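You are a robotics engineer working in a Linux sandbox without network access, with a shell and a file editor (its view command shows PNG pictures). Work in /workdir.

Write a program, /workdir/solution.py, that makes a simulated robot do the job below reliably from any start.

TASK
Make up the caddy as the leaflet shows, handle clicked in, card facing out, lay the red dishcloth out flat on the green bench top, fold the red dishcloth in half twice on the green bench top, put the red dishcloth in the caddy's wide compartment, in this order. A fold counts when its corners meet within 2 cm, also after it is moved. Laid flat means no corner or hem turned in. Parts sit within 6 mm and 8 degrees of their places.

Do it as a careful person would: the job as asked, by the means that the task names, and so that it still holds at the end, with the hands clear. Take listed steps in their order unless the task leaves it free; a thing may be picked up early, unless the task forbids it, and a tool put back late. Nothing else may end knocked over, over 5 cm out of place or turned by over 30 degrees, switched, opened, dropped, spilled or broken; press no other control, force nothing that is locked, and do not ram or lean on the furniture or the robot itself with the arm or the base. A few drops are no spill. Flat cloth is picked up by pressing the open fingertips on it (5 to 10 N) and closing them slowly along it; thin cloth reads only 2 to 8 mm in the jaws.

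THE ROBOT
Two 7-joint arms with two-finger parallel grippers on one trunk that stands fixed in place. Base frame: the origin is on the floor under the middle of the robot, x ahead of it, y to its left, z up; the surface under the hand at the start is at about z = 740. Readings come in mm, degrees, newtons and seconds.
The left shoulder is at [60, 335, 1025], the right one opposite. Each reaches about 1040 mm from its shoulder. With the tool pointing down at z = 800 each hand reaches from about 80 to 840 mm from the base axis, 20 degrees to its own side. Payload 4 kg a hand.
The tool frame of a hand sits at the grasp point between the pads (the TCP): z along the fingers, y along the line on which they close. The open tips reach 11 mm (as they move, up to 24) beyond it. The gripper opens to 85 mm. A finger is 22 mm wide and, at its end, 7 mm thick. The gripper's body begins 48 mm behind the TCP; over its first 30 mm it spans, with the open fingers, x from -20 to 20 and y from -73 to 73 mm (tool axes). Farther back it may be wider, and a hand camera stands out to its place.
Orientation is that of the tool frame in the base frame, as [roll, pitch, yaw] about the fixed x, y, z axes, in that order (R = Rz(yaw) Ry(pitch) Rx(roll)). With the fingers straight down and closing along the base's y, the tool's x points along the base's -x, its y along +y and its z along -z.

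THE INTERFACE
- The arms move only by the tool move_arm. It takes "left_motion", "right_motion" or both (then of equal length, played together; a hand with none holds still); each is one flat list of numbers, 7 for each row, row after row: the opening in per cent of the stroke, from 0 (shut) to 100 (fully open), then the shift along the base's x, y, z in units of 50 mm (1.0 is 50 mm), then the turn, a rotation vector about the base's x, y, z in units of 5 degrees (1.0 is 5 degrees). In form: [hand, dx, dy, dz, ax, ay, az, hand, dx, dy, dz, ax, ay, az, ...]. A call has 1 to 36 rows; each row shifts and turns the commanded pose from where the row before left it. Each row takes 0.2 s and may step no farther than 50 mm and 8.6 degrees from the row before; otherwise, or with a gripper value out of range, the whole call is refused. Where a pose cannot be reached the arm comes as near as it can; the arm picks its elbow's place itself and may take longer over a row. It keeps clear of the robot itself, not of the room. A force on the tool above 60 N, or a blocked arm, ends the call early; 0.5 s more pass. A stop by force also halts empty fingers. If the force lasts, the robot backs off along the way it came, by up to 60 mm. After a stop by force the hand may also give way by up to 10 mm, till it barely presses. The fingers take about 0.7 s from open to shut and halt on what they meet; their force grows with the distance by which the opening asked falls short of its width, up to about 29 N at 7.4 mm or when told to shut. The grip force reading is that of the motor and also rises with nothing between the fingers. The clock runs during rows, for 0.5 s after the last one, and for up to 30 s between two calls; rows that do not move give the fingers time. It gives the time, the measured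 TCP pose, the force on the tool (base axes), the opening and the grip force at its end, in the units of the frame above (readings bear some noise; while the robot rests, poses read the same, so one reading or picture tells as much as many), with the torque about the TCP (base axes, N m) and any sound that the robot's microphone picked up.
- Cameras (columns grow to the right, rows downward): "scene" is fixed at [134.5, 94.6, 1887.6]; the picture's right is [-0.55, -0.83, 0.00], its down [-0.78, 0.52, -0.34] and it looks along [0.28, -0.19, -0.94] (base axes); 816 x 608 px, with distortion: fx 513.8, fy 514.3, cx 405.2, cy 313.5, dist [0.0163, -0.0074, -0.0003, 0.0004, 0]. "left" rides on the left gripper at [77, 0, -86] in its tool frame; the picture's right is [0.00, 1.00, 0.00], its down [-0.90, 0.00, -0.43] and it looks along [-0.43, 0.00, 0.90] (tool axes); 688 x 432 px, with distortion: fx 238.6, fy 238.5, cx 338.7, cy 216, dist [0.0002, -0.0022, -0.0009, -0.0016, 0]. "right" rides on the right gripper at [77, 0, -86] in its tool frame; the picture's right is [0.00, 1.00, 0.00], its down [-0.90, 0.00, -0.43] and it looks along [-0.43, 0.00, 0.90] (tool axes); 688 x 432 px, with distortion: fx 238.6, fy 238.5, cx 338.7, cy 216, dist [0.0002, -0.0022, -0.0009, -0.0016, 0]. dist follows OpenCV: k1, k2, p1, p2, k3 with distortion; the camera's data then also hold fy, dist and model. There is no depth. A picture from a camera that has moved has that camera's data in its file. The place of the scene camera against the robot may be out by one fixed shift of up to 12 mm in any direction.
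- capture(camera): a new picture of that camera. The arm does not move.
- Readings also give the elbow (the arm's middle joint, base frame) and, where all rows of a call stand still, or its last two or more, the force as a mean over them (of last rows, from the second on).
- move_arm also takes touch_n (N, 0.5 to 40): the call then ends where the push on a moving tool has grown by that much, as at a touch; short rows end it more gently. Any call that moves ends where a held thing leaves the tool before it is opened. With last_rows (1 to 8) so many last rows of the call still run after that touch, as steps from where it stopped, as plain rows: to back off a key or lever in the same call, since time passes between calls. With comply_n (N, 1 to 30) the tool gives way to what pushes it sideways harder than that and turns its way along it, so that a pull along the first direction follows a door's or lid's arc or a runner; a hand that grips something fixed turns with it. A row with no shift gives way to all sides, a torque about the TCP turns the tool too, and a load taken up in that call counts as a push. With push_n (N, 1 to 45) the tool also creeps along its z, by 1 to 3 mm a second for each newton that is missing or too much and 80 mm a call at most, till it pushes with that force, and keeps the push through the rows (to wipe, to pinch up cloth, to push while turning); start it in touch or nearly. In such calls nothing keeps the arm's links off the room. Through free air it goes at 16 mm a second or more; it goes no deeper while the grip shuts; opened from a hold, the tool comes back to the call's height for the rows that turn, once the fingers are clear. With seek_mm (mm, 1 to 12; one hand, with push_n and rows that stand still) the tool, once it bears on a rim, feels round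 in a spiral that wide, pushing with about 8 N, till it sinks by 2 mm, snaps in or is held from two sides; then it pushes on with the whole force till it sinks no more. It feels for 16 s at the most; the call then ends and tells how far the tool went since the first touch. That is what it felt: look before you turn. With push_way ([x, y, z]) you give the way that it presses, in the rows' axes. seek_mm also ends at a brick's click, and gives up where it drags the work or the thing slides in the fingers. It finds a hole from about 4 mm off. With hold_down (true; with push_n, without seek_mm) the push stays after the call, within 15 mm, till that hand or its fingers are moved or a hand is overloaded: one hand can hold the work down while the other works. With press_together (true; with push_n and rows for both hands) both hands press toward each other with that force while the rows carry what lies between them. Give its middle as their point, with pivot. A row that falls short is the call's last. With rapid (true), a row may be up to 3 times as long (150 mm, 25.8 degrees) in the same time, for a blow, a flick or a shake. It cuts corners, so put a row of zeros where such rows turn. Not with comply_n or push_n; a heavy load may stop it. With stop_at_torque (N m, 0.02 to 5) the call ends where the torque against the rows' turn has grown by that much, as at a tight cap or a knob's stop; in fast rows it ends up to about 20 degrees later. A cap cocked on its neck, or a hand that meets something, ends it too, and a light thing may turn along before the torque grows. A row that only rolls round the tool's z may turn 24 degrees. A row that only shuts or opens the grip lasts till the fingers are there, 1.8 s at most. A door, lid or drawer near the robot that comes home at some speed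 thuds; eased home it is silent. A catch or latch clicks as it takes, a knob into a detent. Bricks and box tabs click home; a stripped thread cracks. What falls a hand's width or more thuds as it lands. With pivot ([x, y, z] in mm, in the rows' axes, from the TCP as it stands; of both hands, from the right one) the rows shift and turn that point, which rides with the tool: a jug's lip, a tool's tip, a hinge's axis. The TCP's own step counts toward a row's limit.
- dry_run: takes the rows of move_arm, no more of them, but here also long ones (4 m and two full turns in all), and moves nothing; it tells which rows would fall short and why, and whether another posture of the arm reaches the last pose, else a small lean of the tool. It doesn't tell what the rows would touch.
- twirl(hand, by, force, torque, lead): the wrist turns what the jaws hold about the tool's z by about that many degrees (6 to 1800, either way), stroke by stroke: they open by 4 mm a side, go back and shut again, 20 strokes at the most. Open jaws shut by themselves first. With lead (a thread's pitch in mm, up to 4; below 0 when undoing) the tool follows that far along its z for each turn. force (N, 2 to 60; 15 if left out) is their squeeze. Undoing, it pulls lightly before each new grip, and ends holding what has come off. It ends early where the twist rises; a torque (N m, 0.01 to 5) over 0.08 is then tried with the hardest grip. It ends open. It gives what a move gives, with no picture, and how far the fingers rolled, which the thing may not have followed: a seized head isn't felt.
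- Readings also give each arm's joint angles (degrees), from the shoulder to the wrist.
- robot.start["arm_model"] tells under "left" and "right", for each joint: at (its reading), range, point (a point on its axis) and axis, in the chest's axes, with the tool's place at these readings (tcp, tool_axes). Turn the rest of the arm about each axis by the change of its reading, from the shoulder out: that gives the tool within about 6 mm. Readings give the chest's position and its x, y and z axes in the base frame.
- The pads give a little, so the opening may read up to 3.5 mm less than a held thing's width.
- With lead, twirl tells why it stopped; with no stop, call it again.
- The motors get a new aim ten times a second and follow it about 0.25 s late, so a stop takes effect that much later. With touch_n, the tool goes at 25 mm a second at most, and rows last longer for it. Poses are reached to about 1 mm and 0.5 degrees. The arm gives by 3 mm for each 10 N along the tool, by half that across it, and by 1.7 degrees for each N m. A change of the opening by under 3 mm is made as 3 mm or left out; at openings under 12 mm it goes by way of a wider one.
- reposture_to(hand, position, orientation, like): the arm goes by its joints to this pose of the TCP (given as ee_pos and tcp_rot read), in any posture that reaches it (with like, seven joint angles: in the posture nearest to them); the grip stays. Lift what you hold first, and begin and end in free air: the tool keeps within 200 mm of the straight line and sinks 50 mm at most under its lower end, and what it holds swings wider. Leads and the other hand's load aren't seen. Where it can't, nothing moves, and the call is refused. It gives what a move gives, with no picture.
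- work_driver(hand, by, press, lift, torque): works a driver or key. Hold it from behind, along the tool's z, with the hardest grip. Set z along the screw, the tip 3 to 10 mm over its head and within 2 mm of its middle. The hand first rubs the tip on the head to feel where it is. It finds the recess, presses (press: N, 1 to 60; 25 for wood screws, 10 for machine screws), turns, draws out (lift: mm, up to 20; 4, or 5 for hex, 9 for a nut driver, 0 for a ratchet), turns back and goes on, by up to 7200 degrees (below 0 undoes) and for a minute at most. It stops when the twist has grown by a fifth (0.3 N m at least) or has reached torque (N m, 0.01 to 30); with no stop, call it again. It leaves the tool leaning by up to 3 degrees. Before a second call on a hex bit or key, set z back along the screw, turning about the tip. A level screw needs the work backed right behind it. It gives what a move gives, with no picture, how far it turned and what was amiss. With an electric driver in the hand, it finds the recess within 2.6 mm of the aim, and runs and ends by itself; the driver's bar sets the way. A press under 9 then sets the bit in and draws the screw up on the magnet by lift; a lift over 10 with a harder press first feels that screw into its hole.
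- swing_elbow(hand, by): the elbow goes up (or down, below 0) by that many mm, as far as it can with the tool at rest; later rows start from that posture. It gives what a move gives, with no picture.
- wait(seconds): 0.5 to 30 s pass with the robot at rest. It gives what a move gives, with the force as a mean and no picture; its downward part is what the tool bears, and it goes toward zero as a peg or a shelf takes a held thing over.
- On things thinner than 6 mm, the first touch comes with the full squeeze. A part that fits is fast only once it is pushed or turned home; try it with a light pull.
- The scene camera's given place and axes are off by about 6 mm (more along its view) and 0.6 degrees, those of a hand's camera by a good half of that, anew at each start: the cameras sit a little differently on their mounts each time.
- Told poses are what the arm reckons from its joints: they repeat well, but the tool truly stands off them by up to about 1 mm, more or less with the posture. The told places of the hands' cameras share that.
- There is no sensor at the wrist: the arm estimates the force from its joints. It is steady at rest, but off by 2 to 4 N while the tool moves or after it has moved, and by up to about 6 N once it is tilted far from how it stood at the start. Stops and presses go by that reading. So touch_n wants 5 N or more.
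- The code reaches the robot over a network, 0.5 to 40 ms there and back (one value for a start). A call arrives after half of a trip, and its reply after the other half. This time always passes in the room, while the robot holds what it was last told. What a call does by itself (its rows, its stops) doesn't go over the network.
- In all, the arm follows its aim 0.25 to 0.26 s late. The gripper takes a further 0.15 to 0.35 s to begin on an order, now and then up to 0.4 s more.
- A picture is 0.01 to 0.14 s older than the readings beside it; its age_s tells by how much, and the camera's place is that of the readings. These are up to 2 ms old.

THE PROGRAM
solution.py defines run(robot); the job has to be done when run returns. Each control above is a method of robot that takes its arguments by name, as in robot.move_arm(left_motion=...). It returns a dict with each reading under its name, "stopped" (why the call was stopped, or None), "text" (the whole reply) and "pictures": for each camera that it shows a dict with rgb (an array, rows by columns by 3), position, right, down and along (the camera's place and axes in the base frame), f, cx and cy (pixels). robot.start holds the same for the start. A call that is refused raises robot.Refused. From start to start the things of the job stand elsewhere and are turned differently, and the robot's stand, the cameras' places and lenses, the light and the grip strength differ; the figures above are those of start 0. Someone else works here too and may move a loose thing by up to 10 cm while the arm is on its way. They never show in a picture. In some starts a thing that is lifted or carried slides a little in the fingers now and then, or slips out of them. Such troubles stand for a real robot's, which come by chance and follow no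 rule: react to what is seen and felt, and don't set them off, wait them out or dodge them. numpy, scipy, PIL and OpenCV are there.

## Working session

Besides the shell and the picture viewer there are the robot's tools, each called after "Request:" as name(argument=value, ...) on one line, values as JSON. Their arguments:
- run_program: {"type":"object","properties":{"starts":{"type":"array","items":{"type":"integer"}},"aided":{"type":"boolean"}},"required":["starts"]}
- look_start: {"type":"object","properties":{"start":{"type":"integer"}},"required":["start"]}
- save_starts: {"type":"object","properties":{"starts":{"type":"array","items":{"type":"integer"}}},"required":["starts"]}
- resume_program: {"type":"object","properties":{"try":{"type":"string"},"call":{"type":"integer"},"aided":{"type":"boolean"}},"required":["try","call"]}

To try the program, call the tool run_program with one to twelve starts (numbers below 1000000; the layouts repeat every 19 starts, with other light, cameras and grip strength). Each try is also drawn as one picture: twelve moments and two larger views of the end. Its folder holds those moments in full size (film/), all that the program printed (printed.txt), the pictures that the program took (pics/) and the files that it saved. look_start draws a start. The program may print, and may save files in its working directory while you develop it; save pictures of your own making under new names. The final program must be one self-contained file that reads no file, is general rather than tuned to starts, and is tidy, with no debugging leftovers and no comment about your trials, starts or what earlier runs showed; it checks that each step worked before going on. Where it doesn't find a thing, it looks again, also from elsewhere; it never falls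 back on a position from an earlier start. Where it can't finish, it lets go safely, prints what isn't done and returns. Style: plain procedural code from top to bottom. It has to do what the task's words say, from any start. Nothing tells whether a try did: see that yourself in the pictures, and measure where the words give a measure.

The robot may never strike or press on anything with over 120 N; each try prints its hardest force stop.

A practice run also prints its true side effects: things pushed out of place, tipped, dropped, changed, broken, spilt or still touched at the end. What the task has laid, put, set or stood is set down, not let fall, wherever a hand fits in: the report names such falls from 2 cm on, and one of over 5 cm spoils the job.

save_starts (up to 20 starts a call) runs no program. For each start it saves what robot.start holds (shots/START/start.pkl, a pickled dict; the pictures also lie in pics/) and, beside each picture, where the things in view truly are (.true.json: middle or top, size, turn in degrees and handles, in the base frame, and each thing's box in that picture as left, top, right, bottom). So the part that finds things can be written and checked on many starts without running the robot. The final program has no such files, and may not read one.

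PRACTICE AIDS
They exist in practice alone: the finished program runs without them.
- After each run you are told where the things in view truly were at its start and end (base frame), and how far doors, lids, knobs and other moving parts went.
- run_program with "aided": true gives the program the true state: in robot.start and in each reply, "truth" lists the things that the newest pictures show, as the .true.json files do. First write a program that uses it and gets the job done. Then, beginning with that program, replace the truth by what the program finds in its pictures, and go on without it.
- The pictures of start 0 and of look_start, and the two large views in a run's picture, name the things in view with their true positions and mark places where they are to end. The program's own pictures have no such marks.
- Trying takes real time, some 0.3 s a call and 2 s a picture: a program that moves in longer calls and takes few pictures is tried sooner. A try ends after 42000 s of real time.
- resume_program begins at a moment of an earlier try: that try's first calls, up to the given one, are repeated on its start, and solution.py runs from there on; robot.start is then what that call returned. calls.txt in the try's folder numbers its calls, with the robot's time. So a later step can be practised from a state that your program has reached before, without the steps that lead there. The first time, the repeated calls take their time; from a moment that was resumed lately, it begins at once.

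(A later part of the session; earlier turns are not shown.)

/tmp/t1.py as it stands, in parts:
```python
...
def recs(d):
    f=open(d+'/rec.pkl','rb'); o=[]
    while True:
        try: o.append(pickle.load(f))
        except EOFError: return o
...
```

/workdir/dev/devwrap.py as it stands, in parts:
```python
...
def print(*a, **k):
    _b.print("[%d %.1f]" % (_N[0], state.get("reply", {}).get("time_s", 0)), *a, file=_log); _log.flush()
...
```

```bash
cd /workdir; cat dev/pm.py; python dev/pm.py 2 1 075_start81:67,75,86,94; grep -h "seat insert" runs/0{42,43,44,56,75}_start*/log.txt | cut -c1-170 | awk '{print}' | head -80
```

```text
"""pm.py cols scale run:n[:crop] ..."""
import sys; sys.path.insert(0,'/workdir')
from dev.viz import *
ims=[]
for a in sys.argv[3:]:
    run,ns=a.split(':')[:2]; run='runs/'+run.replace('_','_start')
    for n in ns.split(','):
        im=cv2.imread('%s/p%03d.png'%(run,int(n)))
        if len(a.split(':'))>2: x0,y0,x1,y1=map(int,a.split(':')[2].split(',')); im=np.ascontiguousarray(im[y0:y1,x0:x1])
        ims.append(label(im,a.split(':')[0]+' '+n))
sheet(ims,int(sys.argv[1]),s=float(sys.argv[2]))
[56 112.2] seat insert [ 0.3  0.3 -0.2  0.2  0.  -0.3] [0.6 0.4 2.3] (array([-109.5,    1.2,    0. ]), 0, [744.0, 794.0])
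[69 120.7] seat insert [-0.4 -0.6 34.9 -0.1 -0.   0.1] [-0.5  1.  -0.3] (array([-107. ,   -0.8,    0. ]), 5, [774.0, 830.0])
[72 126.3] seat insert [-0.3  1.1 -0.3 -0.1  0.2 -0.3] [0.1 0.6 1.1] (array([-110. ,   -0.8,    0. ]), 0, [744.0, 794.0])
[56 111.4] seat insert [0.2 0.4 0.  0.4 0.1 0. ] [-1.9 -0.1  9. ] (array([-108. ,   -0.2,    0. ]), 0, [744.0, 794.0])
[56 121.2] seat insert [ 0.2  0.1 -0.8  0.1  0.1 -0.1] [-1.9  0.5  1.6] (array([-109. ,   -0.8,    0. ]), 0, [744.0, 794.0])
[56 112.7] seat insert [-0.   0.1 -0.2 -0.2 -0.1  0.1] [1.5 0.3 0.8] (array([-110. ,    0.8,    0. ]), 0, [744.0, 794.0])
[56 112.1] seat insert [ 1.6 -1.   0.8 -0.5 -0.1  0.3] [-1.7  0.6  2.7] (array([-109. ,    1.8,    0. ]), 0, [744.0, 794.0])
[55 109.1] seat insert [ 0.3 -0.1 -2.   0.1  0.1 -0.3] [-0.3 -1.4  0.5] (array([-108. ,    1.2,    0. ]), 0, [744.0, 794.0])
[69 122.2] seat insert [ 0.4 -0.4 -0.2 -0.  -0.1  0.1] [1.4 1.7 6.8] (array([-108.1,    0.6,    0. ]), 0, [744.0, 794.0])
[55 102.5] seat insert [-0.4  0.   0.7  0.2  0.1  0. ] [-0.2 -0.4 -0.1] (array([-109. ,   -0.2,    0. ]), 0, [744.0, 794.0])
[56 110.4] seat insert [0.1 0.2 0.1 0.1 0.  0. ] [ 0.  -1.7  2.5] (array([-107. ,   -1.8,    0. ]), 0, [744.0, 794.0])
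[55 110.9] seat insert [ 0.8 -1.6 -0.1  0.4  0.1  0. ] [-0.9  0.5  1.1] (array([-108. ,    0.2,    0. ]), 0, [744.0, 794.0])
[55 105.4] seat insert [-0.1 -0.2  0.1  0.1 -0.1 -0.3] [-1.6 -1.3  3.2] (array([-109. ,    0.2,    0. ]), 0, [744.0, 794.0])
[56 110.5] seat insert [-0.2 -0.4  0.4 -0.   0.2  0.2] [ 2.6 -2.6  0.3] (array([-110. ,    0.8,    0. ]), 0, [745.0, 796.0])
[55 108.3] seat insert [ 1.  -0.8 -0.2  0.   0.   0.2] [-2.6  0.3  3.6] (array([-108. ,    1.2,    0. ]), 0, [744.0, 795.0])
[55 108.8] seat insert [-0.1 -0.8 -0.2  0.2  0.1  0. ] [-0.1  0.   0.2] (array([-106. ,   -0.8,    0. ]), 0, [744.0, 794.0])
[55 106.2] seat insert [ 0.4 -0.4 -0.3  0.2 -0.  -0.1] [ 0.2 -0.6  4. ] (array([-109. ,    1.2,    0. ]), 0, [744.0, 794.0])
[55 107.6] seat insert [ 0.4  0.   0.8  0.1 -0.2  0.1] [0.2 1.3 1.9] (array([-110. ,    1.2,    0. ]), 0, [744.0, 795.0])
[69 121.1] seat insert [-0.3  0.8  0.5 -0.   0.1 -0.2] [-1.2  2.3  5.1] (array([-110. ,    1.2,    0. ]), 0, [744.0, 794.0])
[67 136.0] seat insert [ 0.7 -1.2  0.1  0.5 -0.1  0.1] [0.9 0.8 0.7] (array([-108. ,    1.2,    0. ]), 0, [744.0, 794.0])
[56 114.9] seat insert [ 0.1 -1.5  0.4 -0.1  0.1  0. ] [-0.1 -0.2  3.8] (array([-109. ,   -0.8,    0. ]), 0, [744.0, 794.0])
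[69 123.6] seat insert [ 0.7 -0.4  0.2 -0.3  0.  -0.3] [1.5 3.  0.3] (array([-108. ,    0.2,   -1. ]), 0, [744.0, 794.0])
[56 115.8] seat insert [ 0.9 -0.3 -0.1  0.1 -0.1 -0.3] [0.  2.6 0.6] (array([-109.5,    2.2,    0. ]), 0, [744.0, 794.0])
[56 120.2] seat insert [ 0.1  0.1  0.1  0.   0.1 -0.2] [-0.2  0.3 -2. ] (array([-108. ,    0.2,    0. ]), 0, [744.0, 794.0])
[56 114.7] seat insert [ 1.1 -0.4 -0.4 -0.  -0.  -0.1] [1.  0.5 3.2] (array([-109. ,    2.2,    0. ]), 0, [744.0, 794.0])
[56 107.3] seat insert [ 0.3  0.2  0.2 -0.1 -0.  -0.1] [ 0.2 -0.9  1.3] (array([-110. ,    1.2,    0. ]), 0, [744.0, 794.0])
[55 108.2] seat insert [ 0.7 -1.7 -0.4 -0.1  0.2 -0.1] [-0.1 -0.4  2.2] (array([-106. ,    0.8,    0. ]), 0, [744.0, 794.0])
[55 100.5] seat insert [ 0.2  0.1 -0.4 -0.2 -0.2  0.2] [ 1.3 -0.8  3.7] (array([-109. ,    0.2,    0. ]), 0, [744.0, 794.0])
[56 113.4] seat insert [ 0.2 -0.7  0.4  0.1  0.2 -0.1] [ 0.5 -0.6  0.8] (array([-109. ,    1.2,    0. ]), 0, [744.0, 794.0])
[55 109.2] seat insert [-0.3  0.  11.9  0.2 -0.2  0.3] [-0.8  0.9  0.4] (array([-106.1,    1.5,   -1. ]), 18, [752.0, 828.0])
[55 103.6] seat insert [ 1.5 -0.5  0.   0.2 -0.  -0. ] [-1.3  2.1  4.4] (array([-107. ,    1.2,    0. ]), 0, [744.0, 794.0])
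[56 111.4] seat insert [-0.  -0.   0.4 -0.2 -0.1 -0.1] [ 0.4  0.3 -0.6] (array([-108. ,    0.2,    0. ]), 0, [744.0, 794.0])
[55 108.3] seat insert [ 0.3 -1.  -0.1  0.1  0.1 -0. ] [ 1.6 -0.9  0.9] (array([-109. ,    1.8,    0. ]), 0, [744.0, 794.0])
[55 103.8] seat insert [ 1.4 -0.8 34.9 -0.1 -0.   0.2] [0.6 0.5 0.9] (array([-106. ,    1.2,    0. ]), 7, [770.0, 830.0])
[58 107.5] seat insert [-0.3  1.5 33.  -0.1  0.3 -0.3] [-0.3  0.9 -0.5] (array([-108. ,    0.2,    0. ]), 8, [767.0, 830.0])
[78 144.8] seat insert [ 0.9 -0.3 -0.3 -0.1 -0.  -0.2] [0.7 0.2 5.7] (array([-109. ,    1.2,    0. ]), 0, [744.0, 794.0])
[69 123.0] seat insert [ 0.4 -1.   0.2  0.   0.1 -0.1] [-0.5  0.7  5.7] (array([-108. ,    0.2,    0. ]), 0, [744.0, 794.0])
[55 104.3] seat insert [-0.5  0.8 16.4  0.  -0.3  0.2] [ 0.5 -1.6 -1.3] (array([-110. ,   -0.2,    0. ]), 20, [758.0, 833.0])
[78 140.4] seat insert [-0.1 -0.4 20.6 -0.4 -0.4  0.3] [ 0.8 -0.7 -0.6] (array([-107.1,    2.6,   -1. ]), 12, [763.0, 830.0])
[56 115.4] seat insert [ 0.1 -0.5  0.1 -0.  -0.1 -0.1] [-0.3  0.5  0.2] (array([-108. ,    0.2,    0. ]), 0, [744.0, 794.0])
[80 147.4] seat insert [-0.1 -0.4 29.9 -0.3 -0.6  0.4] [ 0.1  1.7 -2.2] (array([-110. ,   -0.8,   -1. ]), 5, [770.0, 831.0])
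[83 151.8] seat insert [-0.4  1.1 21.3  0.2  0.1 -0.1] [-0.9  2.4 -1.7] (array([-112. ,   -0.8,    0. ]), 14, [763.0, 832.0])
[113 201.0] seat insert [ 0.6 -0.7  0.6 -0.  -0.2 -0.1] [0.7 1.6 0.5] (array([-111. ,   -0.8,    0. ]), 0, [744.0, 794.0])
[56 114.2] seat insert [-0.2 -0.4  0.1 -0.1 -0.  -0.1] [-1.2  1.1 -2.1] (array([-108. ,   -0.8,   -1. ]), 0, [744.0, 794.0])
[56 121.2] seat insert [ 0.8 -1.   0.1  0.1  0.1  0.1] [-1.4  0.2  1. ] (array([-109. ,    0.2,    0. ]), 0, [744.0, 794.0])
[56 115.0] seat insert [ 0.5 -1.8 -0.5  0.  -0.2 -0.3] [-2.6  1.2  3.2] (array([-108. ,    1.2,    0. ]), 0, [744.0, 794.0])
[56 111.8] seat insert [ 0.9  0.7 10.6 -0.3  0.5  0.2] [-0.5  1.8  2.2] (array([-106. ,    2.5,    1. ]), 18, [750.0, 828.0])
[75 142.3] seat insert [-0.2 -0.4 14.5 -0.   0.1 -0.1] [-0.4  1.5  1. ] (array([-107. ,    0.2,   -2. ]), 18, [751.0, 828.0])
[94 173.7] seat insert [ 0.4 -0.7  3.4  0.1  0.   0.1] [-0.1  0.   2.3] (array([-110.9,   -0.6,    0. ]), 30, [744.0, 828.0])
[117 213.4] seat insert [ 0.4 -0.  -1.3 -0.3  0.1 -0.1] [0.4 0.4 6.5] (array([-108.9,    1.4,    0. ]), 1, [744.0, 795.0])
[55 110.9] seat insert [ 0.6 -0.5 -0.1 -0.1 -0.  -0.2] [-0.5  1.3  5. ] (array([-108. ,    1.2,   -1. ]), 0, [744.0, 794.0])
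[55 105.7] seat insert [ 0.4  0.1 -0.3 -0.4 -0.1  0.1] [0.6 0.7 1.1] (array([-109. ,    1.2,   -1. ]), 0, [744.0, 794.0])
[55 105.5] seat insert [ 0.  -0.6 -0.8  0.2  0.1  0. ] [0.9 0.4 1.3] (array([-109. ,   -0.8,    1. ]), 0, [744.0, 794.0])
[56 116.6] seat insert [ 0.2  0.1 -0.1 -0.1  0.1 -0.2] [ 0.7 -0.6  0.5] (array([-110. ,    1.2,    0. ]), 0, [744.0, 794.0])
[55 112.1] seat insert [ 0.7 -0.7  0.7  0.1 -0.1 -0.3] [ 2.2 -0.8  6.4] (array([-108. ,    2.2,    0. ]), 0, [744.0, 795.0])
[55 106.5] seat insert [ 0.6  0.1  0.1 -0.3 -0.1  0.3] [-0.6  1.8  0.2] (array([-110. ,   -0.8,    0. ]), 0, [744.0, 795.0])
[70 129.1] seat insert [-0.2 -1.  13.4  0.  -0.9  0.6] [0.  0.7 1.7] (array([-106.1,   -1. ,   -1. ]), 16, [753.0, 829.0])
[89 158.4] seat insert [-0.6  0.2  3.7  0.  -0.1 -0.4] [0.1 0.5 0.7] (array([-111.1,   -0.9,    0. ]), 31, [744.0, 828.0])
[121 208.8] seat insert [-0.4  0.4  4.6  0.1  0.   0.1] [-0.2  1.7  0.4] (array([-112.1,   -0.9,    0. ]), 27, [748.0, 829.0])
[144 245.6] seat insert [-0.6  0.6 10.6 -0.1 -0.4 -0.1] [-0.1  0.4  0.7] (array([-105.8,   -0.7,   -1. ]), 19, [750.0, 828.0])
[163 276.1] seat insert [-0.3 -1.1  3.6 -0.3 -0.2 -0. ] [0.1 1.6 1.3] (array([-110.3,   -1.5,    0. ]), 30, [744.0, 827.0])
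[55 106.8] seat insert [ 0.8 -0.3 24.3 -0.3 -0.2  0.3] [ 0.4 -1.1  1.2] (array([-109. ,    1.2,   -1. ]), 10, [766.0, 831.0])
[58 111.0] seat insert [ 1.1  1.9 24.6  0.3  0.5 -0.1] [-0.2  0.   1.5] (array([-111. ,    2.2,    0. ]), 10, [767.0, 831.0])
[78 147.9] seat insert [-0.4 -0.4 33.8 -0.  -0.  -0.2] [0.2 1.  1.7] (array([-111. ,    0.2,    0. ]), 2, [778.0, 831.0])
[81 151.9] seat insert [-0.4  1.1 31.1 -0.2  0.   0.5] [ 1.4 -0.6 -0.2] (array([-113. ,    0.2,    0. ]), 5, [775.0, 832.0])
[101 192.3] seat insert [-0.3 -1.2  0.2  0.   0.2  0. ] [ 0.1 -1.   5. ] (array([-108. ,    0.2,    0. ]), 0, [744.0, 794.0])
[55 110.8] seat insert [ 0.8  0.1  0.5 -0.2 -0.2 -0.1] [ 0.2 -1.   0. ] (array([-110. ,    0.8,    0. ]), 0, [744.0, 795.0])
[55 111.6] seat insert [ 0.3 -0.2 -0.4 -0.2  0.1 -0.5] [-0.6  0.7  4.6] (array([-108. ,   -0.8,    0. ]), 0, [744.0, 794.0])
[55 107.3] seat insert [ 0.   0.2 11.1  0.2  0.6  0.6] [-1.5 -1.4 -1.8] (array([-106. ,    2.8,    1. ]), 18, [750.0, 829.0])
[74 136.5] seat insert [-0.5 -0.3 -0.7 -0.1  0.1  0.1] [-0.7 -0.2  1.5] (array([-109. ,    3.2,    0. ]), 0, [744.0, 794.0])
[55 104.9] seat insert [-0.2 -0.5 -0.8  0.2  0.1 -0.2] [-0.6 -0.3  2.8] (array([-109. ,   -0.8,    1. ]), 0, [744.0, 794.0])
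[56 125.1] seat insert [ 1.   0.1 -0.2 -0.  -0.  -0.2] [-1.7 -0.4  2.2] (array([-110. ,    1.2,    0. ]), 0, [744.0, 794.0])
[56 113.6] seat insert [ 0.7  0.  16.5  0.3  0.1  0.1] [ 0.2 -0.3  0.4] (array([-106.9,   -0.6,    1. ]), 14, [758.0, 829.0])
[69 126.3] seat insert [-0.4 -1.5 -0.3  0.1  0.1 -0.1] [ 0.2  0.1 -0.1] (array([-107. ,   -0.2,    0. ]), 0, [744.0, 794.0])
[56 114.8] seat insert [-0.2 -0.1 -0.6 -0.   0.2  0.2] [0.6 0.8 4.7] (array([-109. ,    0.8,    0. ]), 0, [744.0, 794.0])[ WARN:0@0.014] global loadsave.cpp:275 findDecoder imread_('runs/075_startstart81/p067.png'): can't open/read file: check file path/integrity
[ WARN:0@0.014] global loadsave.cpp:275 findDecoder imread_('runs/075_startstart81/p075.png'): can't open/read file: check file path/integrity
[ WARN:0@0.014] global loadsave.cpp:275 findDecoder imread_('runs/075_startstart81/p086.png'): can't open/read file: check file path/integrity
[ WARN:0@0.014] global loadsave.cpp:275 findDecoder imread_('runs/075_startstart81/p094.png'): can't open/read file: check file path/integrity
Traceback (most recent call last):
  File "/workdir/dev/pm.py", line 11, in <module>
    sheet(ims,int(sys.argv[1]),s=float(sys.argv[2]))
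    ~~~~~^^^^^^^^^^^^^^^^^^^^^^^^^^^^^^^^^^^^^^^^^^^
  File "/workdir/dev/viz.py", line 6, in sheet
    H=max(i.shape[0] for i in ims); W=max(i.shape[1] for i in ims)
  File "/workdir/dev/viz.py", line 6, in <genexpr>
    H=max(i.shape[0] for i in ims); W=max(i.shape[1] for i in ims)
          ^^^^^^^
AttributeError: 'NoneType' object has no attribute 'shape'
```

View /workdir/pics/a.png

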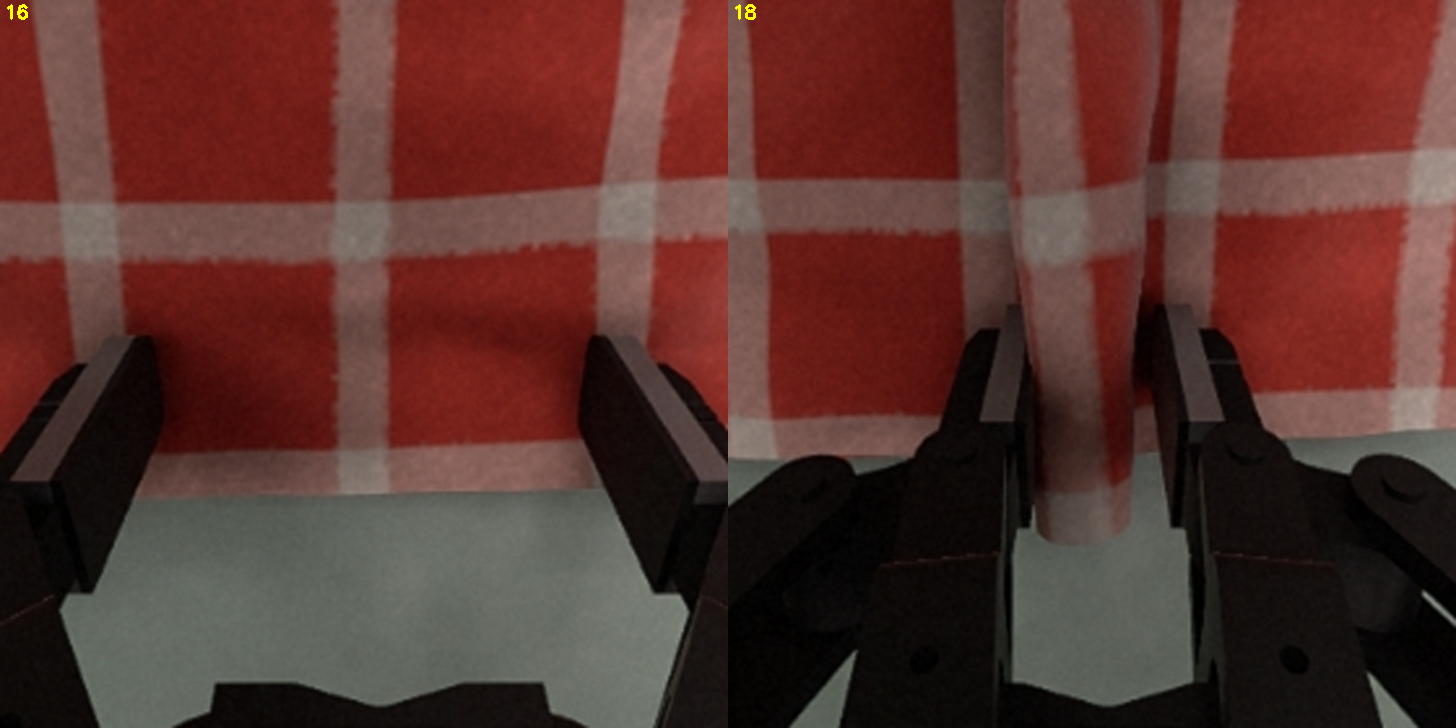

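```bash
cd /workdir; python dev/pm.py 2 1 075_81:60,75,94,126
```

```text
(no output)
```

View /workdir/pics/a.png

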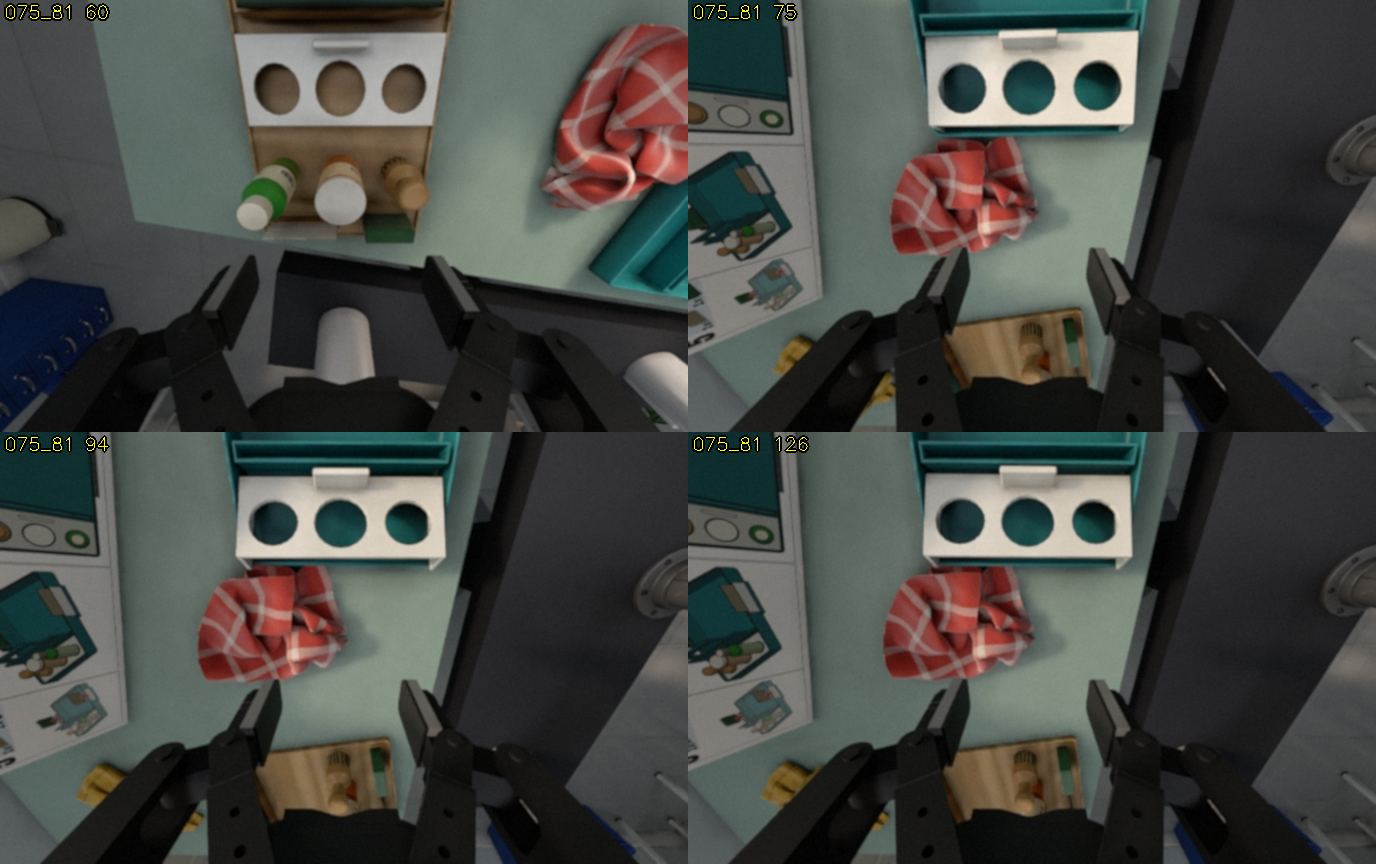

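```bash
cd /workdir; cat dev/f3.py; cat dev/f13.py; cat dev/st.py; for s in 79 80 82 83 84 85 88 89 90; do echo == $s; grep -E "centre|pressed|FOLDED|splayed|lifted|SETBACK|FLAT" runs/075_start$s/log.txt | awk '/FLAT/{f=1} f' | cut -c1-260 | head -12; done
```

```text
"""fold-2 rows vs outcome"""
import sys,glob; sys.path.insert(0,'/workdir')
from dev.viz import *
np.set_printoptions(precision=0,suppress=True,linewidth=200)
oc=lambda r: np.array(tr(r,'red dishcloth')['own_corners'])
for run in sys.argv[1:]:
  for d in sorted(glob.glob('/workdir/runs/%s_start*'%run)):
    R=recs(d); top=None
    for k,r in enumerate(R):
        if r['call']!='move_arm' or 'slide_fingers' not in r['who'] or not any('pinch' in w for w in r['who']): continue
        if 'fold_first' in r['who']: top=np.argsort(oc(R[k-3])[:,0])[:2]
        if 'fold_second' in r['who']:
            c=[q for q in R[k:k+9] if 'carry' in q['who'] and q['call']=='move_arm']
            if len(c)<3: continue
            p=R[k-1]; near='left' if p['left_ee_pos'][0]<p['right_ee_pos'][0] else 'right'; far='left' if near=='right' else 'right'
            a,b,h,l=oc(R[k-3]),oc(r),oc(c[1]),oc(c[2])
            n,f=np.array(p[near+'_ee_pos'][:2]),np.array(p[far+'_ee_pos'][:2]); u=(f-n)/np.linalg.norm(f-n); v=np.array([-u[1],u[0]])
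            s=(a[:,:2]-n)@v; t=(a[:,:2]-n)@u
            order=sorted(range(4),key=lambda i:(i not in top, s[i]))
            z=np.clip(a[:,2]-741-2*np.isin(range(4),top),0,14); curl=14.5-np.sqrt(14.5**2-z**2)
            sp=max(np.linalg.norm(l[i]-l[j]) for i in range(4) for j in range(4))
            print(run,d[-2:],near[0],'TR TL LR LL: dist',(abs(s))[order],'z',(a[:,2]-741)[order],'along',t[order],'moved',(abs(s)-abs((b[:,:2]-n)@v))[order],'hang',(c[1][near+'_ee_pos'][2]-h[:,2])[order],'w %.1f %.1f'%(r[near+'_width'],c[1][near+'_width']),'x',(l[:,0]-l[:,0].mean())[order],'y',(l[:,1]-l[:,1].mean())[order],'%.0f'%sp)
"""pressed state before closing, fold 2"""
import sys,glob; sys.path.insert(0,'/workdir')
from dev.viz import *
np.set_printoptions(precision=1,suppress=True,linewidth=200)
oc=lambda r: np.array(tr(r,'red dishcloth')['own_corners'])
for run in sys.argv[1:]:
  for d in sorted(glob.glob('/workdir/runs/%s_start*'%run)):
    R=recs(d)
    for k,r in enumerate(R):
        if r['call']!='move_arm' or 'slide_fingers' not in r['who'] or 'fold_second' not in r['who'] or 'spread' in r['who']: continue
        M=[q for q in R[:k] if q['call']=='move_arm'][-3:]
        if 'slide_fingers' in M[-1]['who']: continue
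        c=[q for q in R[k:k+9] if 'carry' in q['who'] and q['call']=='move_arm']
        sp=max(np.linalg.norm(oc(c[2])[i]-oc(c[2])[j]) for i in range(4) for j in range(4)) if len(c)>2 else -1
        s=run+' '+d[-2:]
        for h in ('left','right'):
            s+=' | '+' '.join('z%.1f w%.1f F%.0f'%(q[h+'_ee_pos'][2],q[h+'_width'],q[h+'_wrist_force'][2]) for q in M[1:]+[r])
        print(s,'sp %.0f'%sp,'T' if M[1]['stopped'] else '')

def restore(robot):
    dev_init(robot); state.update({'front': np.int64(227), 'middle': np.array([407. , -84.2]), 'tray edge': np.float64(156.39902838692166), 'caddy': np.array([ 393.9, -459.9,   -0.5]), 'mount': {'left': np.array([-2. ,  2.8, -3.8, -0.2, -0.1,  0. ]), 'right': np.array([-1.1,  3.4,  3.6, -0.1, -0.2,  0.1])}, 'tray': np.array([433.3, 267.5,   0.3]), 'right end': np.int64(-635)}); state["cloth"] = np.array([402.0, -14.0])
def OC(): return np.array(T("red dishcloth")["own_corners"])
== 79
[245 465.7] FLAT
[252 477.6]    lifted [2.9, 2.9]
[260 496.1] FOLDED [153.5 302. ] 1.06 jut 4.7
[266 501.9] centre [(array([468.1,  -0.8, 770. , 180.8, -12.5,  -0.3]), 69.1, array([-0. ,  0.2])), (array([355.6,   0.9, 770. , 180.6,  12.3,  -0.2]), 70.8, array([-0. ,  0.8]))] [-0.   4.6]
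[269 502.9] centre [(array([468. ,  -0.6, 770. , 180.5, -12.1,  -0.1]), 69.1, array([ 0. , -0.2])), (array([355.5,   1.4, 770.1, 180.5,  12.2,   0.2]), 70.8, array([ 0. , -0.1]))] [-0.   4.6]
[274 507.1] pressed [(array([467.9,  -1.4, 759.3, 180.6, -12.3,   0.2]), 69.6, array([-0. ,  0.2])), (array([356.2,   2.5, 760. , 180.4,  12.5,   0.8]), 69.6, array([-0. ,  0.2]))]
[276 512.8]    lifted [3.6, 4.1]
[284 532.9] FOLDED [155.5 155.5] 1.10 jut 8.8
[301 570.8] FOLDED [155.6 154.9] 1.10 jut 8.8
[308 584.1]    lifted [4.8, 7.2]
[316 603.2] FOLDED [148.4 160.4] 1.06 jut 10.1
== 80
[239 450.4] FLAT
[246 462.5]    lifted [3.0, 2.2]
[254 482.4] FOLDED [152.8 304. ] 1.07 jut 4.5
[260 489.2] centre [(array([465.3,  -2.5, 770. , 180. , -12.1,   0.3]), 68.8, array([0. , 0.3])), (array([352.3,   0.8, 769.4, 179.8,  11.9,  -0.3]), 70.3, array([-0. , -0.6]))] [0.  4.1]
[263 490.4] centre [(array([466. ,  -2.1, 770.1, 180. , -12. ,  -0.2]), 68.8, array([-0. , -0.4])), (array([352.2,   0.5, 770.8, 179.8,  11.8,   0.3]), 70.3, array([-0. , -0.3]))] [0.  4.1]
[268 494.7] pressed [(array([465.6,  -2.8, 759.7, 179.5, -12.1,   0.3]), 69.2, array([0. , 0.8])), (array([354.5,   1.7, 758.7, 180.1,  12.1,   0.3]), 71.0, array([0., 0.]))]
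[270 500.6]    lifted [4.4, 3.7]
[278 522.3] FOLDED [179.6 156.4] 1.16 jut 30.3
[278 522.3] SETBACK the dishcloth's corners do not meet
[291 551.5]    lifted [1.9]
[301 576.5]    lifted [2.2]
[317 611.6]    lifted [3.0, 3.0]
== 82
[340 660.4] FLAT
[347 672.5]    lifted [2.4, 2.4]
[355 692.0] FOLDED [154.8 303.2] 1.07 jut 5.3
[361 698.5] centre [(array([466.5,  -1.8, 769.8, 180.3, -12.2,  -0.2]), 68.7, array([-0. ,  1.7])), (array([352.6,   1.9, 769.9, 180.1,  12. ,  -0.2]), 70.4, array([ 0., -1.]))] [-0.   4.1]
[364 700.2] centre [(array([467.5,  -0. , 770.3, 179.9, -11.7,   0. ]), 68.7, array([ 0. , -0.8])), (array([352.9,   0.9, 769.5, 180. ,  11.8,   0.3]), 70.4, array([ 0. , -0.1]))] [-0.   4.1]
[369 703.2] pressed [(array([466.4,  -1. , 759.8, 180.3, -11.8,  -0.2]), 69.4, array([-0. ,  0.1])), (array([353.5,   1.3, 759.5, 180.4,  11.8,   0.2]), 70.4, array([-0. ,  0.1]))]
[371 709.1]    lifted [3.7, 6.5]
[379 729.4] FOLDED [151.3 155.7] 1.05 jut 10.1
== 83
[232 440.1] FLAT
[239 453.0]    lifted [2.7, 2.4]
[247 471.6] FOLDED [153. 304.] 1.07 jut 5.2
[253 478.9] centre [(array([466.3,  -1.7, 770.2, 179.9, -12.4,   0. ]), 69.2, array([-0. , -0.2])), (array([353.7,   1.5, 768.9, 180.3,  12.2,   0.3]), 70.4, array([-0. , -1.1]))] [0.  3.7]
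[256 480.6] centre [(array([466.3,  -1.7, 770.1, 179.9, -12.4,   0. ]), 69.2, array([-0. , -0.3])), (array([353. ,  -0. , 771.1, 179.8,  12.2,   0.2]), 70.4, array([-0., -0.]))] [0.  3.7]
[261 483.6] pressed [(array([466.2,  -2.8, 759.5, 180. , -11.8,   0.2]), 70.0, array([0., 0.])), (array([354.6,   0.3, 759.3, 179.7,  12.3,   0.1]), 70.4, array([0. , 0.1]))]
[263 490.1]    lifted [3.6, 3.6]
[271 510.4] FOLDED [178. 157.] 1.18 jut 28.5
[271 510.4] SETBACK the dishcloth's corners do not meet
[284 539.4]    lifted [2.0]
[294 562.7]    lifted [2.7]
[312 600.5]    lifted [2.4, 3.6]
== 84
[232 453.6] FLAT
[239 466.5]    lifted [2.8, 2.3]
[247 483.6] FOLDED [154. 304.] 1.08 jut 4.7
[253 489.5] centre [(array([507. ,  -1.9, 769.7, 179.9, -12.4,  -0.1]), 68.8, array([ 0. , -0.3])), (array([394.1,   0.6, 770. , 180.1,  12.4,  -0.1]), 70.4, array([ 0. , -0.4]))] [-0.   4.6]
[256 490.4] centre [(array([507.2,  -1.9, 770.2, 179.9, -12.4,  -0.1]), 68.8, array([ 0. , -0.4])), (array([394.1,   0.4, 769.8, 180.1,  12.4,   0. ]), 70.4, array([ 0. , -0.4]))] [-0.   4.6]
[261 493.3] pressed [(array([507. ,  -3. , 759.7, 179.9, -12.2,   0. ]), 69.2, array([-0. ,  0.6])), (array([394.2,  -0.4, 759.5, 180.1,  12.4,   0. ]), 70.4, array([-0. ,  0.5]))]
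[263 499.2]    lifted [3.9, 3.9]
[271 520.0] FOLDED [154.9 158.7] 1.10 jut 9.7
[288 560.0] FOLDED [155.9 159.3] 1.11 jut 11.0
[295 574.1]    lifted [4.8, 8.1]
[303 594.0] FOLDED [148.8 161.1] 1.07 jut 15.9
== 85
[253 467.4] FLAT
[260 479.4]    lifted [2.8, 2.8]
[268 499.0] FOLDED [154.7 305.1] 1.08 jut 4.7
[274 504.9] centre [(array([467. ,  -2. , 769.8, 180.5, -12.2,   0.2]), 68.7, array([ 0. , -0.6])), (array([354. ,   1.1, 770.4, 180.5,  12.1,  -0.1]), 70.0, array([ 0. , -3.4]))] [-0.   4.6]
[277 506.1] centre [(array([466.7,  -2. , 770. , 180.4, -12.1,  -0.3]), 68.7, array([ 0. , -0.5])), (array([355. ,  -2.3, 770.5, 180.7,  12.4,   0.4]), 70.0, array([ 0. , -0.2]))] [-0.   4.6]
[282 509.1] pressed [(array([467.2,  -3.4, 759.8, 180.5, -12.7,   0.1]), 68.7, array([-0. ,  0.7])), (array([354.6,  -1.9, 760.6, 180.8,  12.1,  -0. ]), 70.0, array([ 0. , -0.2]))]
[284 515.7]    lifted [4.1, 4.1]
[292 536.1] FOLDED [176.2 162.4] 1.19 jut 29.0
[292 536.1] SETBACK the dishcloth's corners do not meet
[305 566.7]    lifted [2.0]
[315 590.8]    lifted [2.8]
[333 626.7]    lifted [2.8, 2.8]
== 88
[233 450.0] FLAT
[240 462.1]    lifted [2.3, 2.3]
[248 480.7] FOLDED [152.8 305.2] 1.06 jut 4.5
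[254 486.8] centre [(array([467.4,  29. , 769.6, 179.9, -12.1,  -0.1]), 69.3, array([-0., -1.])), (array([354.5,  32. , 769.5, 179.8,  12.1,   0.2]), 70.3, array([-0. , -0.6]))] [0.  4.1]
[257 487.7] centre [(array([467.8,  28.4, 771.3, 179.3, -12.5,   0.1]), 69.3, array([-0. , -0.7])), (array([354.9,  31.4, 771.3, 179.8,  12.2,   0.3]), 70.3, array([0. , 0.4]))] [0.  4.1]
[262 490.8] pressed [(array([468.1,  27.9, 759.4, 179.9, -12.4,   0.3]), 69.3, array([0. , 0.2])), (array([355.5,  32.2, 759.2, 179.9,  12.2,  -0.1]), 70.3, array([0. , 0.2]))]
[264 496.7]    lifted [3.6, 3.1]
[272 517.4] FOLDED [158.8 153.2] 1.11 jut 13.2
[289 557.5] FOLDED [159. 154.] 1.11 jut 13.2
[296 571.5]    lifted [3.6, 5.7]
[304 591.2] FOLDED [151.4 154.5] 1.05 jut 16.2
== 89
[248 467.2] FLAT
[255 480.8]    lifted [2.4, 2.4]
[263 499.1] FOLDED [152.7 302.2] 1.07 jut 4.7
[269 504.7] centre [(array([466.5,  -2.1, 770.3, 180.7, -12.2,   0.2]), 69.3, array([-0. ,  0.4])), (array([354.1,  -1.1, 769.9, 180.9,  12.2,   0.2]), 70.3, array([-0. ,  1.4]))] [-0.   4.1]
[272 505.7] centre [(array([467. ,  -2.4, 770.6, 180.5, -12.3,  -0.3]), 69.3, array([-0. ,  0.6])), (array([354.5,   0.2, 770.2, 180.3,  12.2,   0.1]), 70.3, array([ 0. , -0.3]))] [-0.   4.1]
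[277 508.8] pressed [(array([466.5,  -2.2, 759.5, 180.5, -12.1,  -0.1]), 69.6, array([-0. ,  0.5])), (array([354.9,   0.8, 759.2, 180.3,  12.3,   0.3]), 70.7, array([ 0. , -0.1]))]
[279 514.9]    lifted [3.1, 3.8]
[287 535.0] FOLDED [154.  155.5] 1.08 jut 3.2
[304 573.8] FOLDED [152.9 155.7] 1.08 jut 3.2
[311 587.1]    lifted [4.9, 7.7]
[319 606.5] FOLDED [153.1 159.2] 1.09 jut 13.5
== 90
[303 596.1] FLAT
[310 609.3]    lifted [2.9, 2.5]
[318 627.7] FOLDED [153.  303.4] 1.06 jut 7.8
[324 633.7] centre [(array([463.8,  -2.3, 770. , 178.5, -12.6,   0.1]), 69.2, array([-0., -0.])), (array([350.8,  -2.1, 770.1, 178.3,  12.4,  -0.4]), 70.5, array([0. , 0.5]))] [-0.1 -3.2]
[327 634.7] centre [(array([463.5,  -2.5, 769.7, 178.1, -12.7,   0.7]), 69.2, array([-0. , -0.2])), (array([351.7,  -1.8, 770. , 178.2,  12.9,  -0.2]), 70.5, array([-0. , -0.3]))] [-0.1 -3.2]
[332 637.6] pressed [(array([463.8,  -2.8, 760. , 178. , -12. ,   0.4]), 69.2, array([-0. , -0.1])), (array([351.5,  -2.3, 760.3, 178.3,  12.5,  -0.5]), 70.9, array([0. , 0.4]))]
[334 643.5]    lifted [4.0, 2.9]
[342 664.3] FOLDED [185.1 174.7] 1.25 jut 2.2
[342 664.3] SETBACK the dishcloth's corners do not meet
```

```bash
cd /workdir; cat > dev/f3.py <<'EOF'
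"""fold-2 rows vs outcome"""
import sys,glob; sys.path.insert(0,'/workdir')
from dev.viz import *
np.set_printoptions(precision=0,suppress=True,linewidth=220)
oc=lambda r: np.array(tr(r,'red dishcloth')['own_corners'])
for run in sys.argv[1:]:
  for d in sorted(glob.glob('/workdir/runs/%s_start*'%run)):
    R=[r for r in recs(d) if r['call']=='move_arm']; top=None
    for k,r in enumerate(R):
        if 'slide_fingers' not in r['who'] or not any('pinch' in w for w in r['who']) or 'slide_fingers' in R[k-1]['who']: continue
        if 'fold_first' in r['who']: top=np.argsort(oc(R[k-3])[:,0])[:2]
        if 'fold_second' in r['who']:
            c=[q for q in R[k:k+12] if 'carry' in q['who']]
            if len(c)<3: continue
            p=R[k-1]; near='left' if p['left_ee_pos'][0]<p['right_ee_pos'][0] else 'right'; far='left' if near=='right' else 'right'
            a,b,h,l=oc(R[k-3]),oc(r),oc(c[1]),oc(c[2])
            n,f=np.array(p[near+'_ee_pos'][:2]),np.array(p[far+'_ee_pos'][:2]); u=(f-n)/np.linalg.norm(f-n); v=np.array([-u[1],u[0]])
            s=(a[:,:2]-n)@v; t=(a[:,:2]-n)@u
            if top is None: top=np.argsort(-a[:,2])[:2]
            order=sorted(range(4),key=lambda i:(i not in top, s[i]))
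            sp=max(np.linalg.norm(l[i]-l[j]) for i in range(4) for j in range(4))
            print(run,d[-2:],near[0],'TR TL LR LL: dist',(abs(s))[order],'z',(a[:,2]-741)[order],'along',t[order],'moved',(abs(s)-abs((b[:,:2]-n)@v))[order],'hang',(c[1][near+'_ee_pos'][2]-h[:,2])[order],'w %.1f %.1f'%(r[near+'_width'],c[1][near+'_width']),'x',(l[:,0]-l[:,0].mean())[order],'y',(l[:,1]-l[:,1].mean())[order],'%.0f'%sp)
EOF
python dev/f3.py 075 044 042 | sed 's/TR TL LR LL: //; s/\. / /g; s/\.\]/]/g'; grep -n "def layer_offset" -A32 src/f_see_cloth.py
```

```text
075 79 r dist [155 131 150 146] z [ 2 15  0  0] along [-17 -21 -17 -28] moved [33 32 33 31] hang [142 124 144 146] w 4.1 4.1 x [ 2  6  1 -8] y [-2  6  2 -4] 26
075 80 r dist [154 143 150 145] z [2 2 0 0] along [-15 -26 -15 -29] moved [34 30 33 28] hang [141 136 144 172] w 3.7 3.3 x [ 12   4   7 -24] y [-9 -3 -6 17] 44
075 82 r dist [152 145 152 143] z [2 1 0 0] along [-16 -24 -19 -25] moved [33 31 33 31] hang [134 132 140 128] w 6.5 6.1 x [ 4 -2 -3  2] y [-0  2  4 -4] 10
075 83 r dist [153 145 148 148] z [2 2 0 0] along [-17 -24 -19 -26] moved [32 34 32 29] hang [140 138 144 170] w 3.6 3.2 x [ 12   2  10 -25] y [-9 -2 -5 16] 45
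075 84 r dist [152 145 148 148] z [2 2 0 0] along [-18 -20 -18 -24] moved [33 32 32 31] hang [138 136 142 144] w 3.9 3.7 x [ 7 -4  6 -8] y [-6  6 -2  2] 17
075 85 r dist [153 138 148 149] z [ 3 16  0  0] along [-17  -7 -17 -24] moved [33 30 30 30] hang [141 139 144 173] w 4.1 4.1 x [ 10   6   9 -26] y [-14   9 -11  15] 46
075 85 r dist [138 156 140 153] z [ 4 11  0  1] along [-28  -5 -30  -8] moved [34 31 34 31] hang [133 135 174 169] w 10.8 3.2 x [ 24  15 -22 -18] y [-30 -28  28  31] 74
075 88 r dist [154 144 151 147] z [2 2 0 0] along [-17 -21 -17 -25] moved [34 33 35 28] hang [141 135 145 146] w 3.6 3.1 x [  6   4   0 -10] y [-3 -2  3  1] 16
075 89 r dist [153 145 149 147] z [1 2 0 0] along [-16 -26 -17 -28] moved [34 34 33 32] hang [141 135 145 144] w 4.9 3.8 x [ 2  2 -0 -2] y [ 1 -4  6 -4] 11
075 90 r dist [142 151 148 146] z [3 0 2 0] along [-13 -18 -19 -19] moved [28 31 27 22] hang [142 138 183 177] w 3.6 2.9 x [ 22  20 -23 -20] y [-29 -40  47  23] 97
044 55 r dist [149 148 149 143] z [ 6 10  0  2] along [-15 -21 -16 -24] moved [33 28 32 26] hang [143 141 145 141] w 4.3 4.1 x [-0  1 -0 -0] y [ 2 -3  0  0] 14
044 56 r dist [150 147 153 142] z [3 8 0 5] along [-14 -25 -12 -27] moved [34 25 31 23] hang [140 142 157 143] w 4.8 4.4 x [  4   2 -10   2] y [  5 -11  13  -8] 27
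044 56 r dist [147 148 147 142] z [ 3 13  0 12] along [-16 -17 -16 -19] moved [30 43 26 32] hang [130 141 141 139] w 4.4 4.0 x [ 9 -3 -3 -3] y [-4  1 -2  4] 21
044 58 r dist [147 148 153 142] z [2 6 0 2] along [-12 -24 -11 -25] moved [30 28 27 25] hang [139 138 159 140] w 4.0 4.0 x [  6   2 -12   3] y [-9  5 -4  8] 20
044 58 r dist [142 149 142 153] z [3 5 2 0] along [ -4 -14 -28 -15] moved [33 32 33 22] hang [129 141 130 157] w 7.2 4.4 x [ 79 -25 -15 -40] y [-2 -0 -6  9] 120
044 58 r dist [143 149 145 151] z [8 2 0 0] along [-20 -19 -22 -22] moved [29 30 22 23] hang [136 139 156 173] w 2.9 2.9 x [ 25  18 -22 -20] y [-29 -30  34  26] 79
044 58 r dist [147 142 151 146] z [7 5 0 0] along [-14 -19 -17 -21] moved [31 43 31 30] hang [139 136 145 144] w 4.8 4.8 x [ 2  0  0 -4] y [ 1  0 -2  0] 8
044 59 r dist [152 144 151 146] z [1 7 0 0] along [-19 -18 -19 -21] moved [35 30 34 29] hang [139 139 143 143] w 4.8 4.5 x [ 5 -3  3 -6] y [-4  3 -1  1] 13
044 61 r dist [152 146 147 148] z [1 2 0 0] along [-17 -20 -18 -23] moved [34 31 33 30] hang [139 139 142 145] w 4.0 4.0 x [ 3 -3  1 -2] y [-2  3  0 -1] 9
044 62 r dist [146 148 151 144] z [9 1 4 0] along [-19 -20 -23 -22] moved [31 29 27 28] hang [136 138 158 138] w 4.5 4.5 x [  4   4 -14   6] y [ 0 -6 10 -6] 25
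044 63 r dist [149 146 155 142] z [2 3 0 0] along [-17 -27 -19 -27] moved [16  7 17  7] hang [155 157 166 163] w 51.1 2.9 x [ 3  1 -3 -2] y [-6 -0 -3 10] 17
044 63 r dist [126 133 131 130] z [2 3 0 0] along [-28 -29 -32 -29] moved [-2  1 -3  2] hang [155 157 166 163] w 2.9 2.9 x [ 3  1 -3 -2] y [-6 -0 -3 10] 17
044 63 r dist [148 145 151 144] z [2 2 0 2] along [-18 -19 -20 -22] moved [33 28 29 29] hang [141 138 163 142] w 11.5 4.7 x [  4   7 -15   3] y [-1 -5 12 -7] 28
044 63 r dist [153 142 155 141] z [3 2 2 1] along [-11 -26 -13 -27] moved [13 10 13 10] hang [140 126 178 164] w 51.1 10.4 x [ 16  30 -31 -16] y [-26 -38  47  18] 105
044 63 r dist [144 134 147 133] z [3 2 2 0] along [-16 -25 -17 -25] moved [36 33 29 30] hang [140 126 178 164] w 10.8 10.4 x [ 16  30 -31 -16] y [-26 -38  47  18] 105
044 63 r dist [144 141 139 155] z [15 19  0  1] along [-16 -13 -26 -20] moved [31 29 31 27] hang [134 129 143 153] w 11.5 4.3 x [  1  10  -1 -10] y [ 0  2 -4  0] 28
044 63 r dist [145 145 144  90] z [4 1 0 0] along [-19 -19 -21  12] moved [2 3 2 5] hang [128 138 131 151] w 68.0 4.7 x [  9  -1   9 -16] y [ -5 -11  -9  26] 43
044 63 r dist [142 142 142  87] z [5 1 0 0] along [ -5 -21  -8  10] moved [39 29 37 21] hang [128 138 131 151] w 5.0 4.7 x [  9  -1   9 -16] y [ -5 -11  -9  26] 43
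044 64 r dist [149 141 144 151] z [3 2 0 0] along [-19 -18 -21 -19] moved [32 31 32 31] hang [140 123 145 139] w 4.4 4.4 x [  8  10   6 -24] y [-10  -3  -8  22] 46
044 64 r dist [143 149 150 143] z [2 4 0 0] along [-15 -18 -17 -18] moved [24 27 25 25] hang [134 142 159 141] w 12.7 4.0 x [  5   5 -15   5] y [-2 -8 16 -6] 31
044 64 r dist [142 144 151 142] z [17 11  0  5] along [ -8 -24 -19 -21] moved [33 25 29 25] hang [130 138 144 137] w 6.0 4.0 x [ 3  0 -1 -2] y [ 0 -2 -1  3] 16
044 66 r dist [147 148 151 144] z [2 2 0 0] along [-20 -23 -21 -23] moved [34 29 26 28] hang [135 140 155 138] w 4.5 4.5 x [  9   0 -12   3] y [-9  6 -5  9] 21
044 66 r dist [149 148 152 144] z [2 4 0 0] along [-10 -22 -14 -24] moved [33 44 30 32] hang [142 124 159 143] w 4.5 4.0 x [  1  17 -15  -2] y [  6 -16  10  -0] 42
044 66 r dist [148 145 147 148] z [2 2 0 0] along [-14 -19 -12 -21] moved [38 28 35 27] hang [137 138 145 144] w 4.8 4.8 x [ 3  0 -1 -3] y [-2  4  2 -2] 8
042 31 r dist [146 146 149 147] z [7 2 5 0] along [-20 -20 -22 -22] moved [29 35 30 34] hang [137 140 145 149] w 6.5 5.1 x [ 5 -1  1 -6] y [ 0  1 -2  1] 11
042 33 r dist [148 149 145 151] z [4 7 0 6] along [-18 -15 -20 -17] moved [41 32 36 28] hang [139 144 156 159] w 3.6 3.6 x [11  5 -8 -9] y [-8 -1  5  5] 26
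042 33 r dist [147 147 152 143] z [3 7 2 0] along [-12 -20 -16 -23] moved [29 45 29 33] hang [141 137 154 139] w 4.0 4.0 x [  4   2 -10   4] y [ 4 -6  8 -4] 20
042 34 r dist [150 147 154 142] z [9 1 1 1] along [-13 -20 -17 -22] moved [35 37 29 29] hang [137 138 157 140] w 4.0 4.0 x [  5   2 -11   3] y [ 2 -5  4 -2] 17
042 35 r dist [146 148 149 147] z [2 1 0 0] along [-15 -22 -21 -11] moved [33 28 34 27] hang [138 140 142 143] w 4.4 4.4 x [ 2 -3  2 -2] y [ 2 -4 -2  2] 9
042 36 r dist [146 147 152 143] z [2 3 0 2] along [-19 -19 -21 -23] moved [37 27 29 25] hang [141 143 161 143] w 5.5 4.7 x [  5   4 -12   3] y [ 2 -4  8 -6] 21
042 37 r dist [149 146 145 152] z [1 2 0 0] along [-24 -17 -25 -22] moved [29 31 30 25] hang [140 131 143 143] w 3.8 3.5 x [ 3  2  1 -6] y [-2 -1  6 -3] 12
042 38 r dist [147 149 146 149] z [7 3 3 0] along [ -2 -19 -15 -18] moved [34 43 33 40] hang [134 135 141 146] w 4.0 4.0 x [ 4 -1  1 -4] y [ 3 -2 -5  5] 11
042 39 r dist [146 150 144 152] z [2 2 0 0] along [-25 -18 -25 -20] moved [28 32 26 32] hang [137 134 146 162] w 6.5 4.8 x [ 11   1   3 -16] y [-9  1 -3 10] 33
042 40 r dist [147 142 146 149] z [5 6 0 3] along [-18 -21 -21 -22] moved [33 31 34 31] hang [138 133 145 147] w 4.9 4.1 x [ 4  6 -0 -9] y [ 0 -2  0  2] 16
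042 41 r dist [150 146 152 141] z [ 3 10  0  5] along [-19 -20 -21 -22] moved [40 27 30 26] hang [130 137 141 136] w 3.5 3.5 x [12 -6 -2 -5] y [-6  2 -4  6] 22
042 42 r dist [149 149 144 151] z [2 2 0 0] along [-22 -20 -22 -21] moved [30 34 30 33] hang [140 141 143 144] w 4.1 4.1 x [ 2 -2  2 -2] y [-4  3  1  0] 9
266:def layer_offset(cloth, near, far):
267-    """How far the lower layer of doubled cloth lies beside the top one at the near hem, and the way from the pale hem.
268-
269-    The outline shows part of it; and the weave hangs askew, longer from the corner where its two pale hems meet.
270-    """
271-    along = unit(far - near)
272-    way = from_pale_hem(cloth, near + 25 * along, left_of(along))
273-    ticks = section(cloth, near + 20 * along, way)[0]
274-    return way * (0.45 * (ticks[0] + ticks[-1]) + 2.8 * from_pale_hem(cloth, near + 25 * way, along) @ along), way
275-
276-
277-def fold_line(cloth, way):
278-    """The two ends, right and left, of the line on which the cloth folds in half along a way."""
279-    middle, way, size = rectangle_of(cloth, way)
280-    right, left = (half_way(cloth, middle + side * (size[1] / 2 - 28) * left_of(way), way) for side in (-1, 1))
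281-    ticks, _ = section(cloth, (right + left) / 2, unit(left - right))
282-    return [(right + left) / 2 + end * unit(left - right) for end in (ticks[0] + 1, ticks[-1] - 1)]
283-
284-
285-def jut_of(cloth):
286-    """How far the lower layers reach out beyond the top one at the near right corner, going by the top one's stripes."""
287-    middle, way, _ = rectangle_of(cloth, AHEAD)
288-    ways = np.array([way, left_of(way)])
289-    offsets = (cloth["outline"] - middle) @ ways.T
290-    corner = middle + offsets[(offsets < 0).all(1)].min(0) @ ways
291-    ticks = np.arange(85)[:, None]
292-    patch = read_at(cloth, "redness", corner + ticks[:, None] * ways[0] + ticks * ways[1])
293-    juts = []
294-    for lines in (patch[:, 15:65], patch[15:65].T):
295-        redness = gaussian_filter(np.median(lines, 1), 3)
296-        stripe = 36 + redness[36:].argmin()
297-        pale_hem = stripe > 50 and redness[stripe - 47] < (redness[stripe] + redness[stripe - 24]) / 2
298-        juts.append(max(0, stripe - CHECK - STRIPE / 2 - pale_hem * STRIPE))
```

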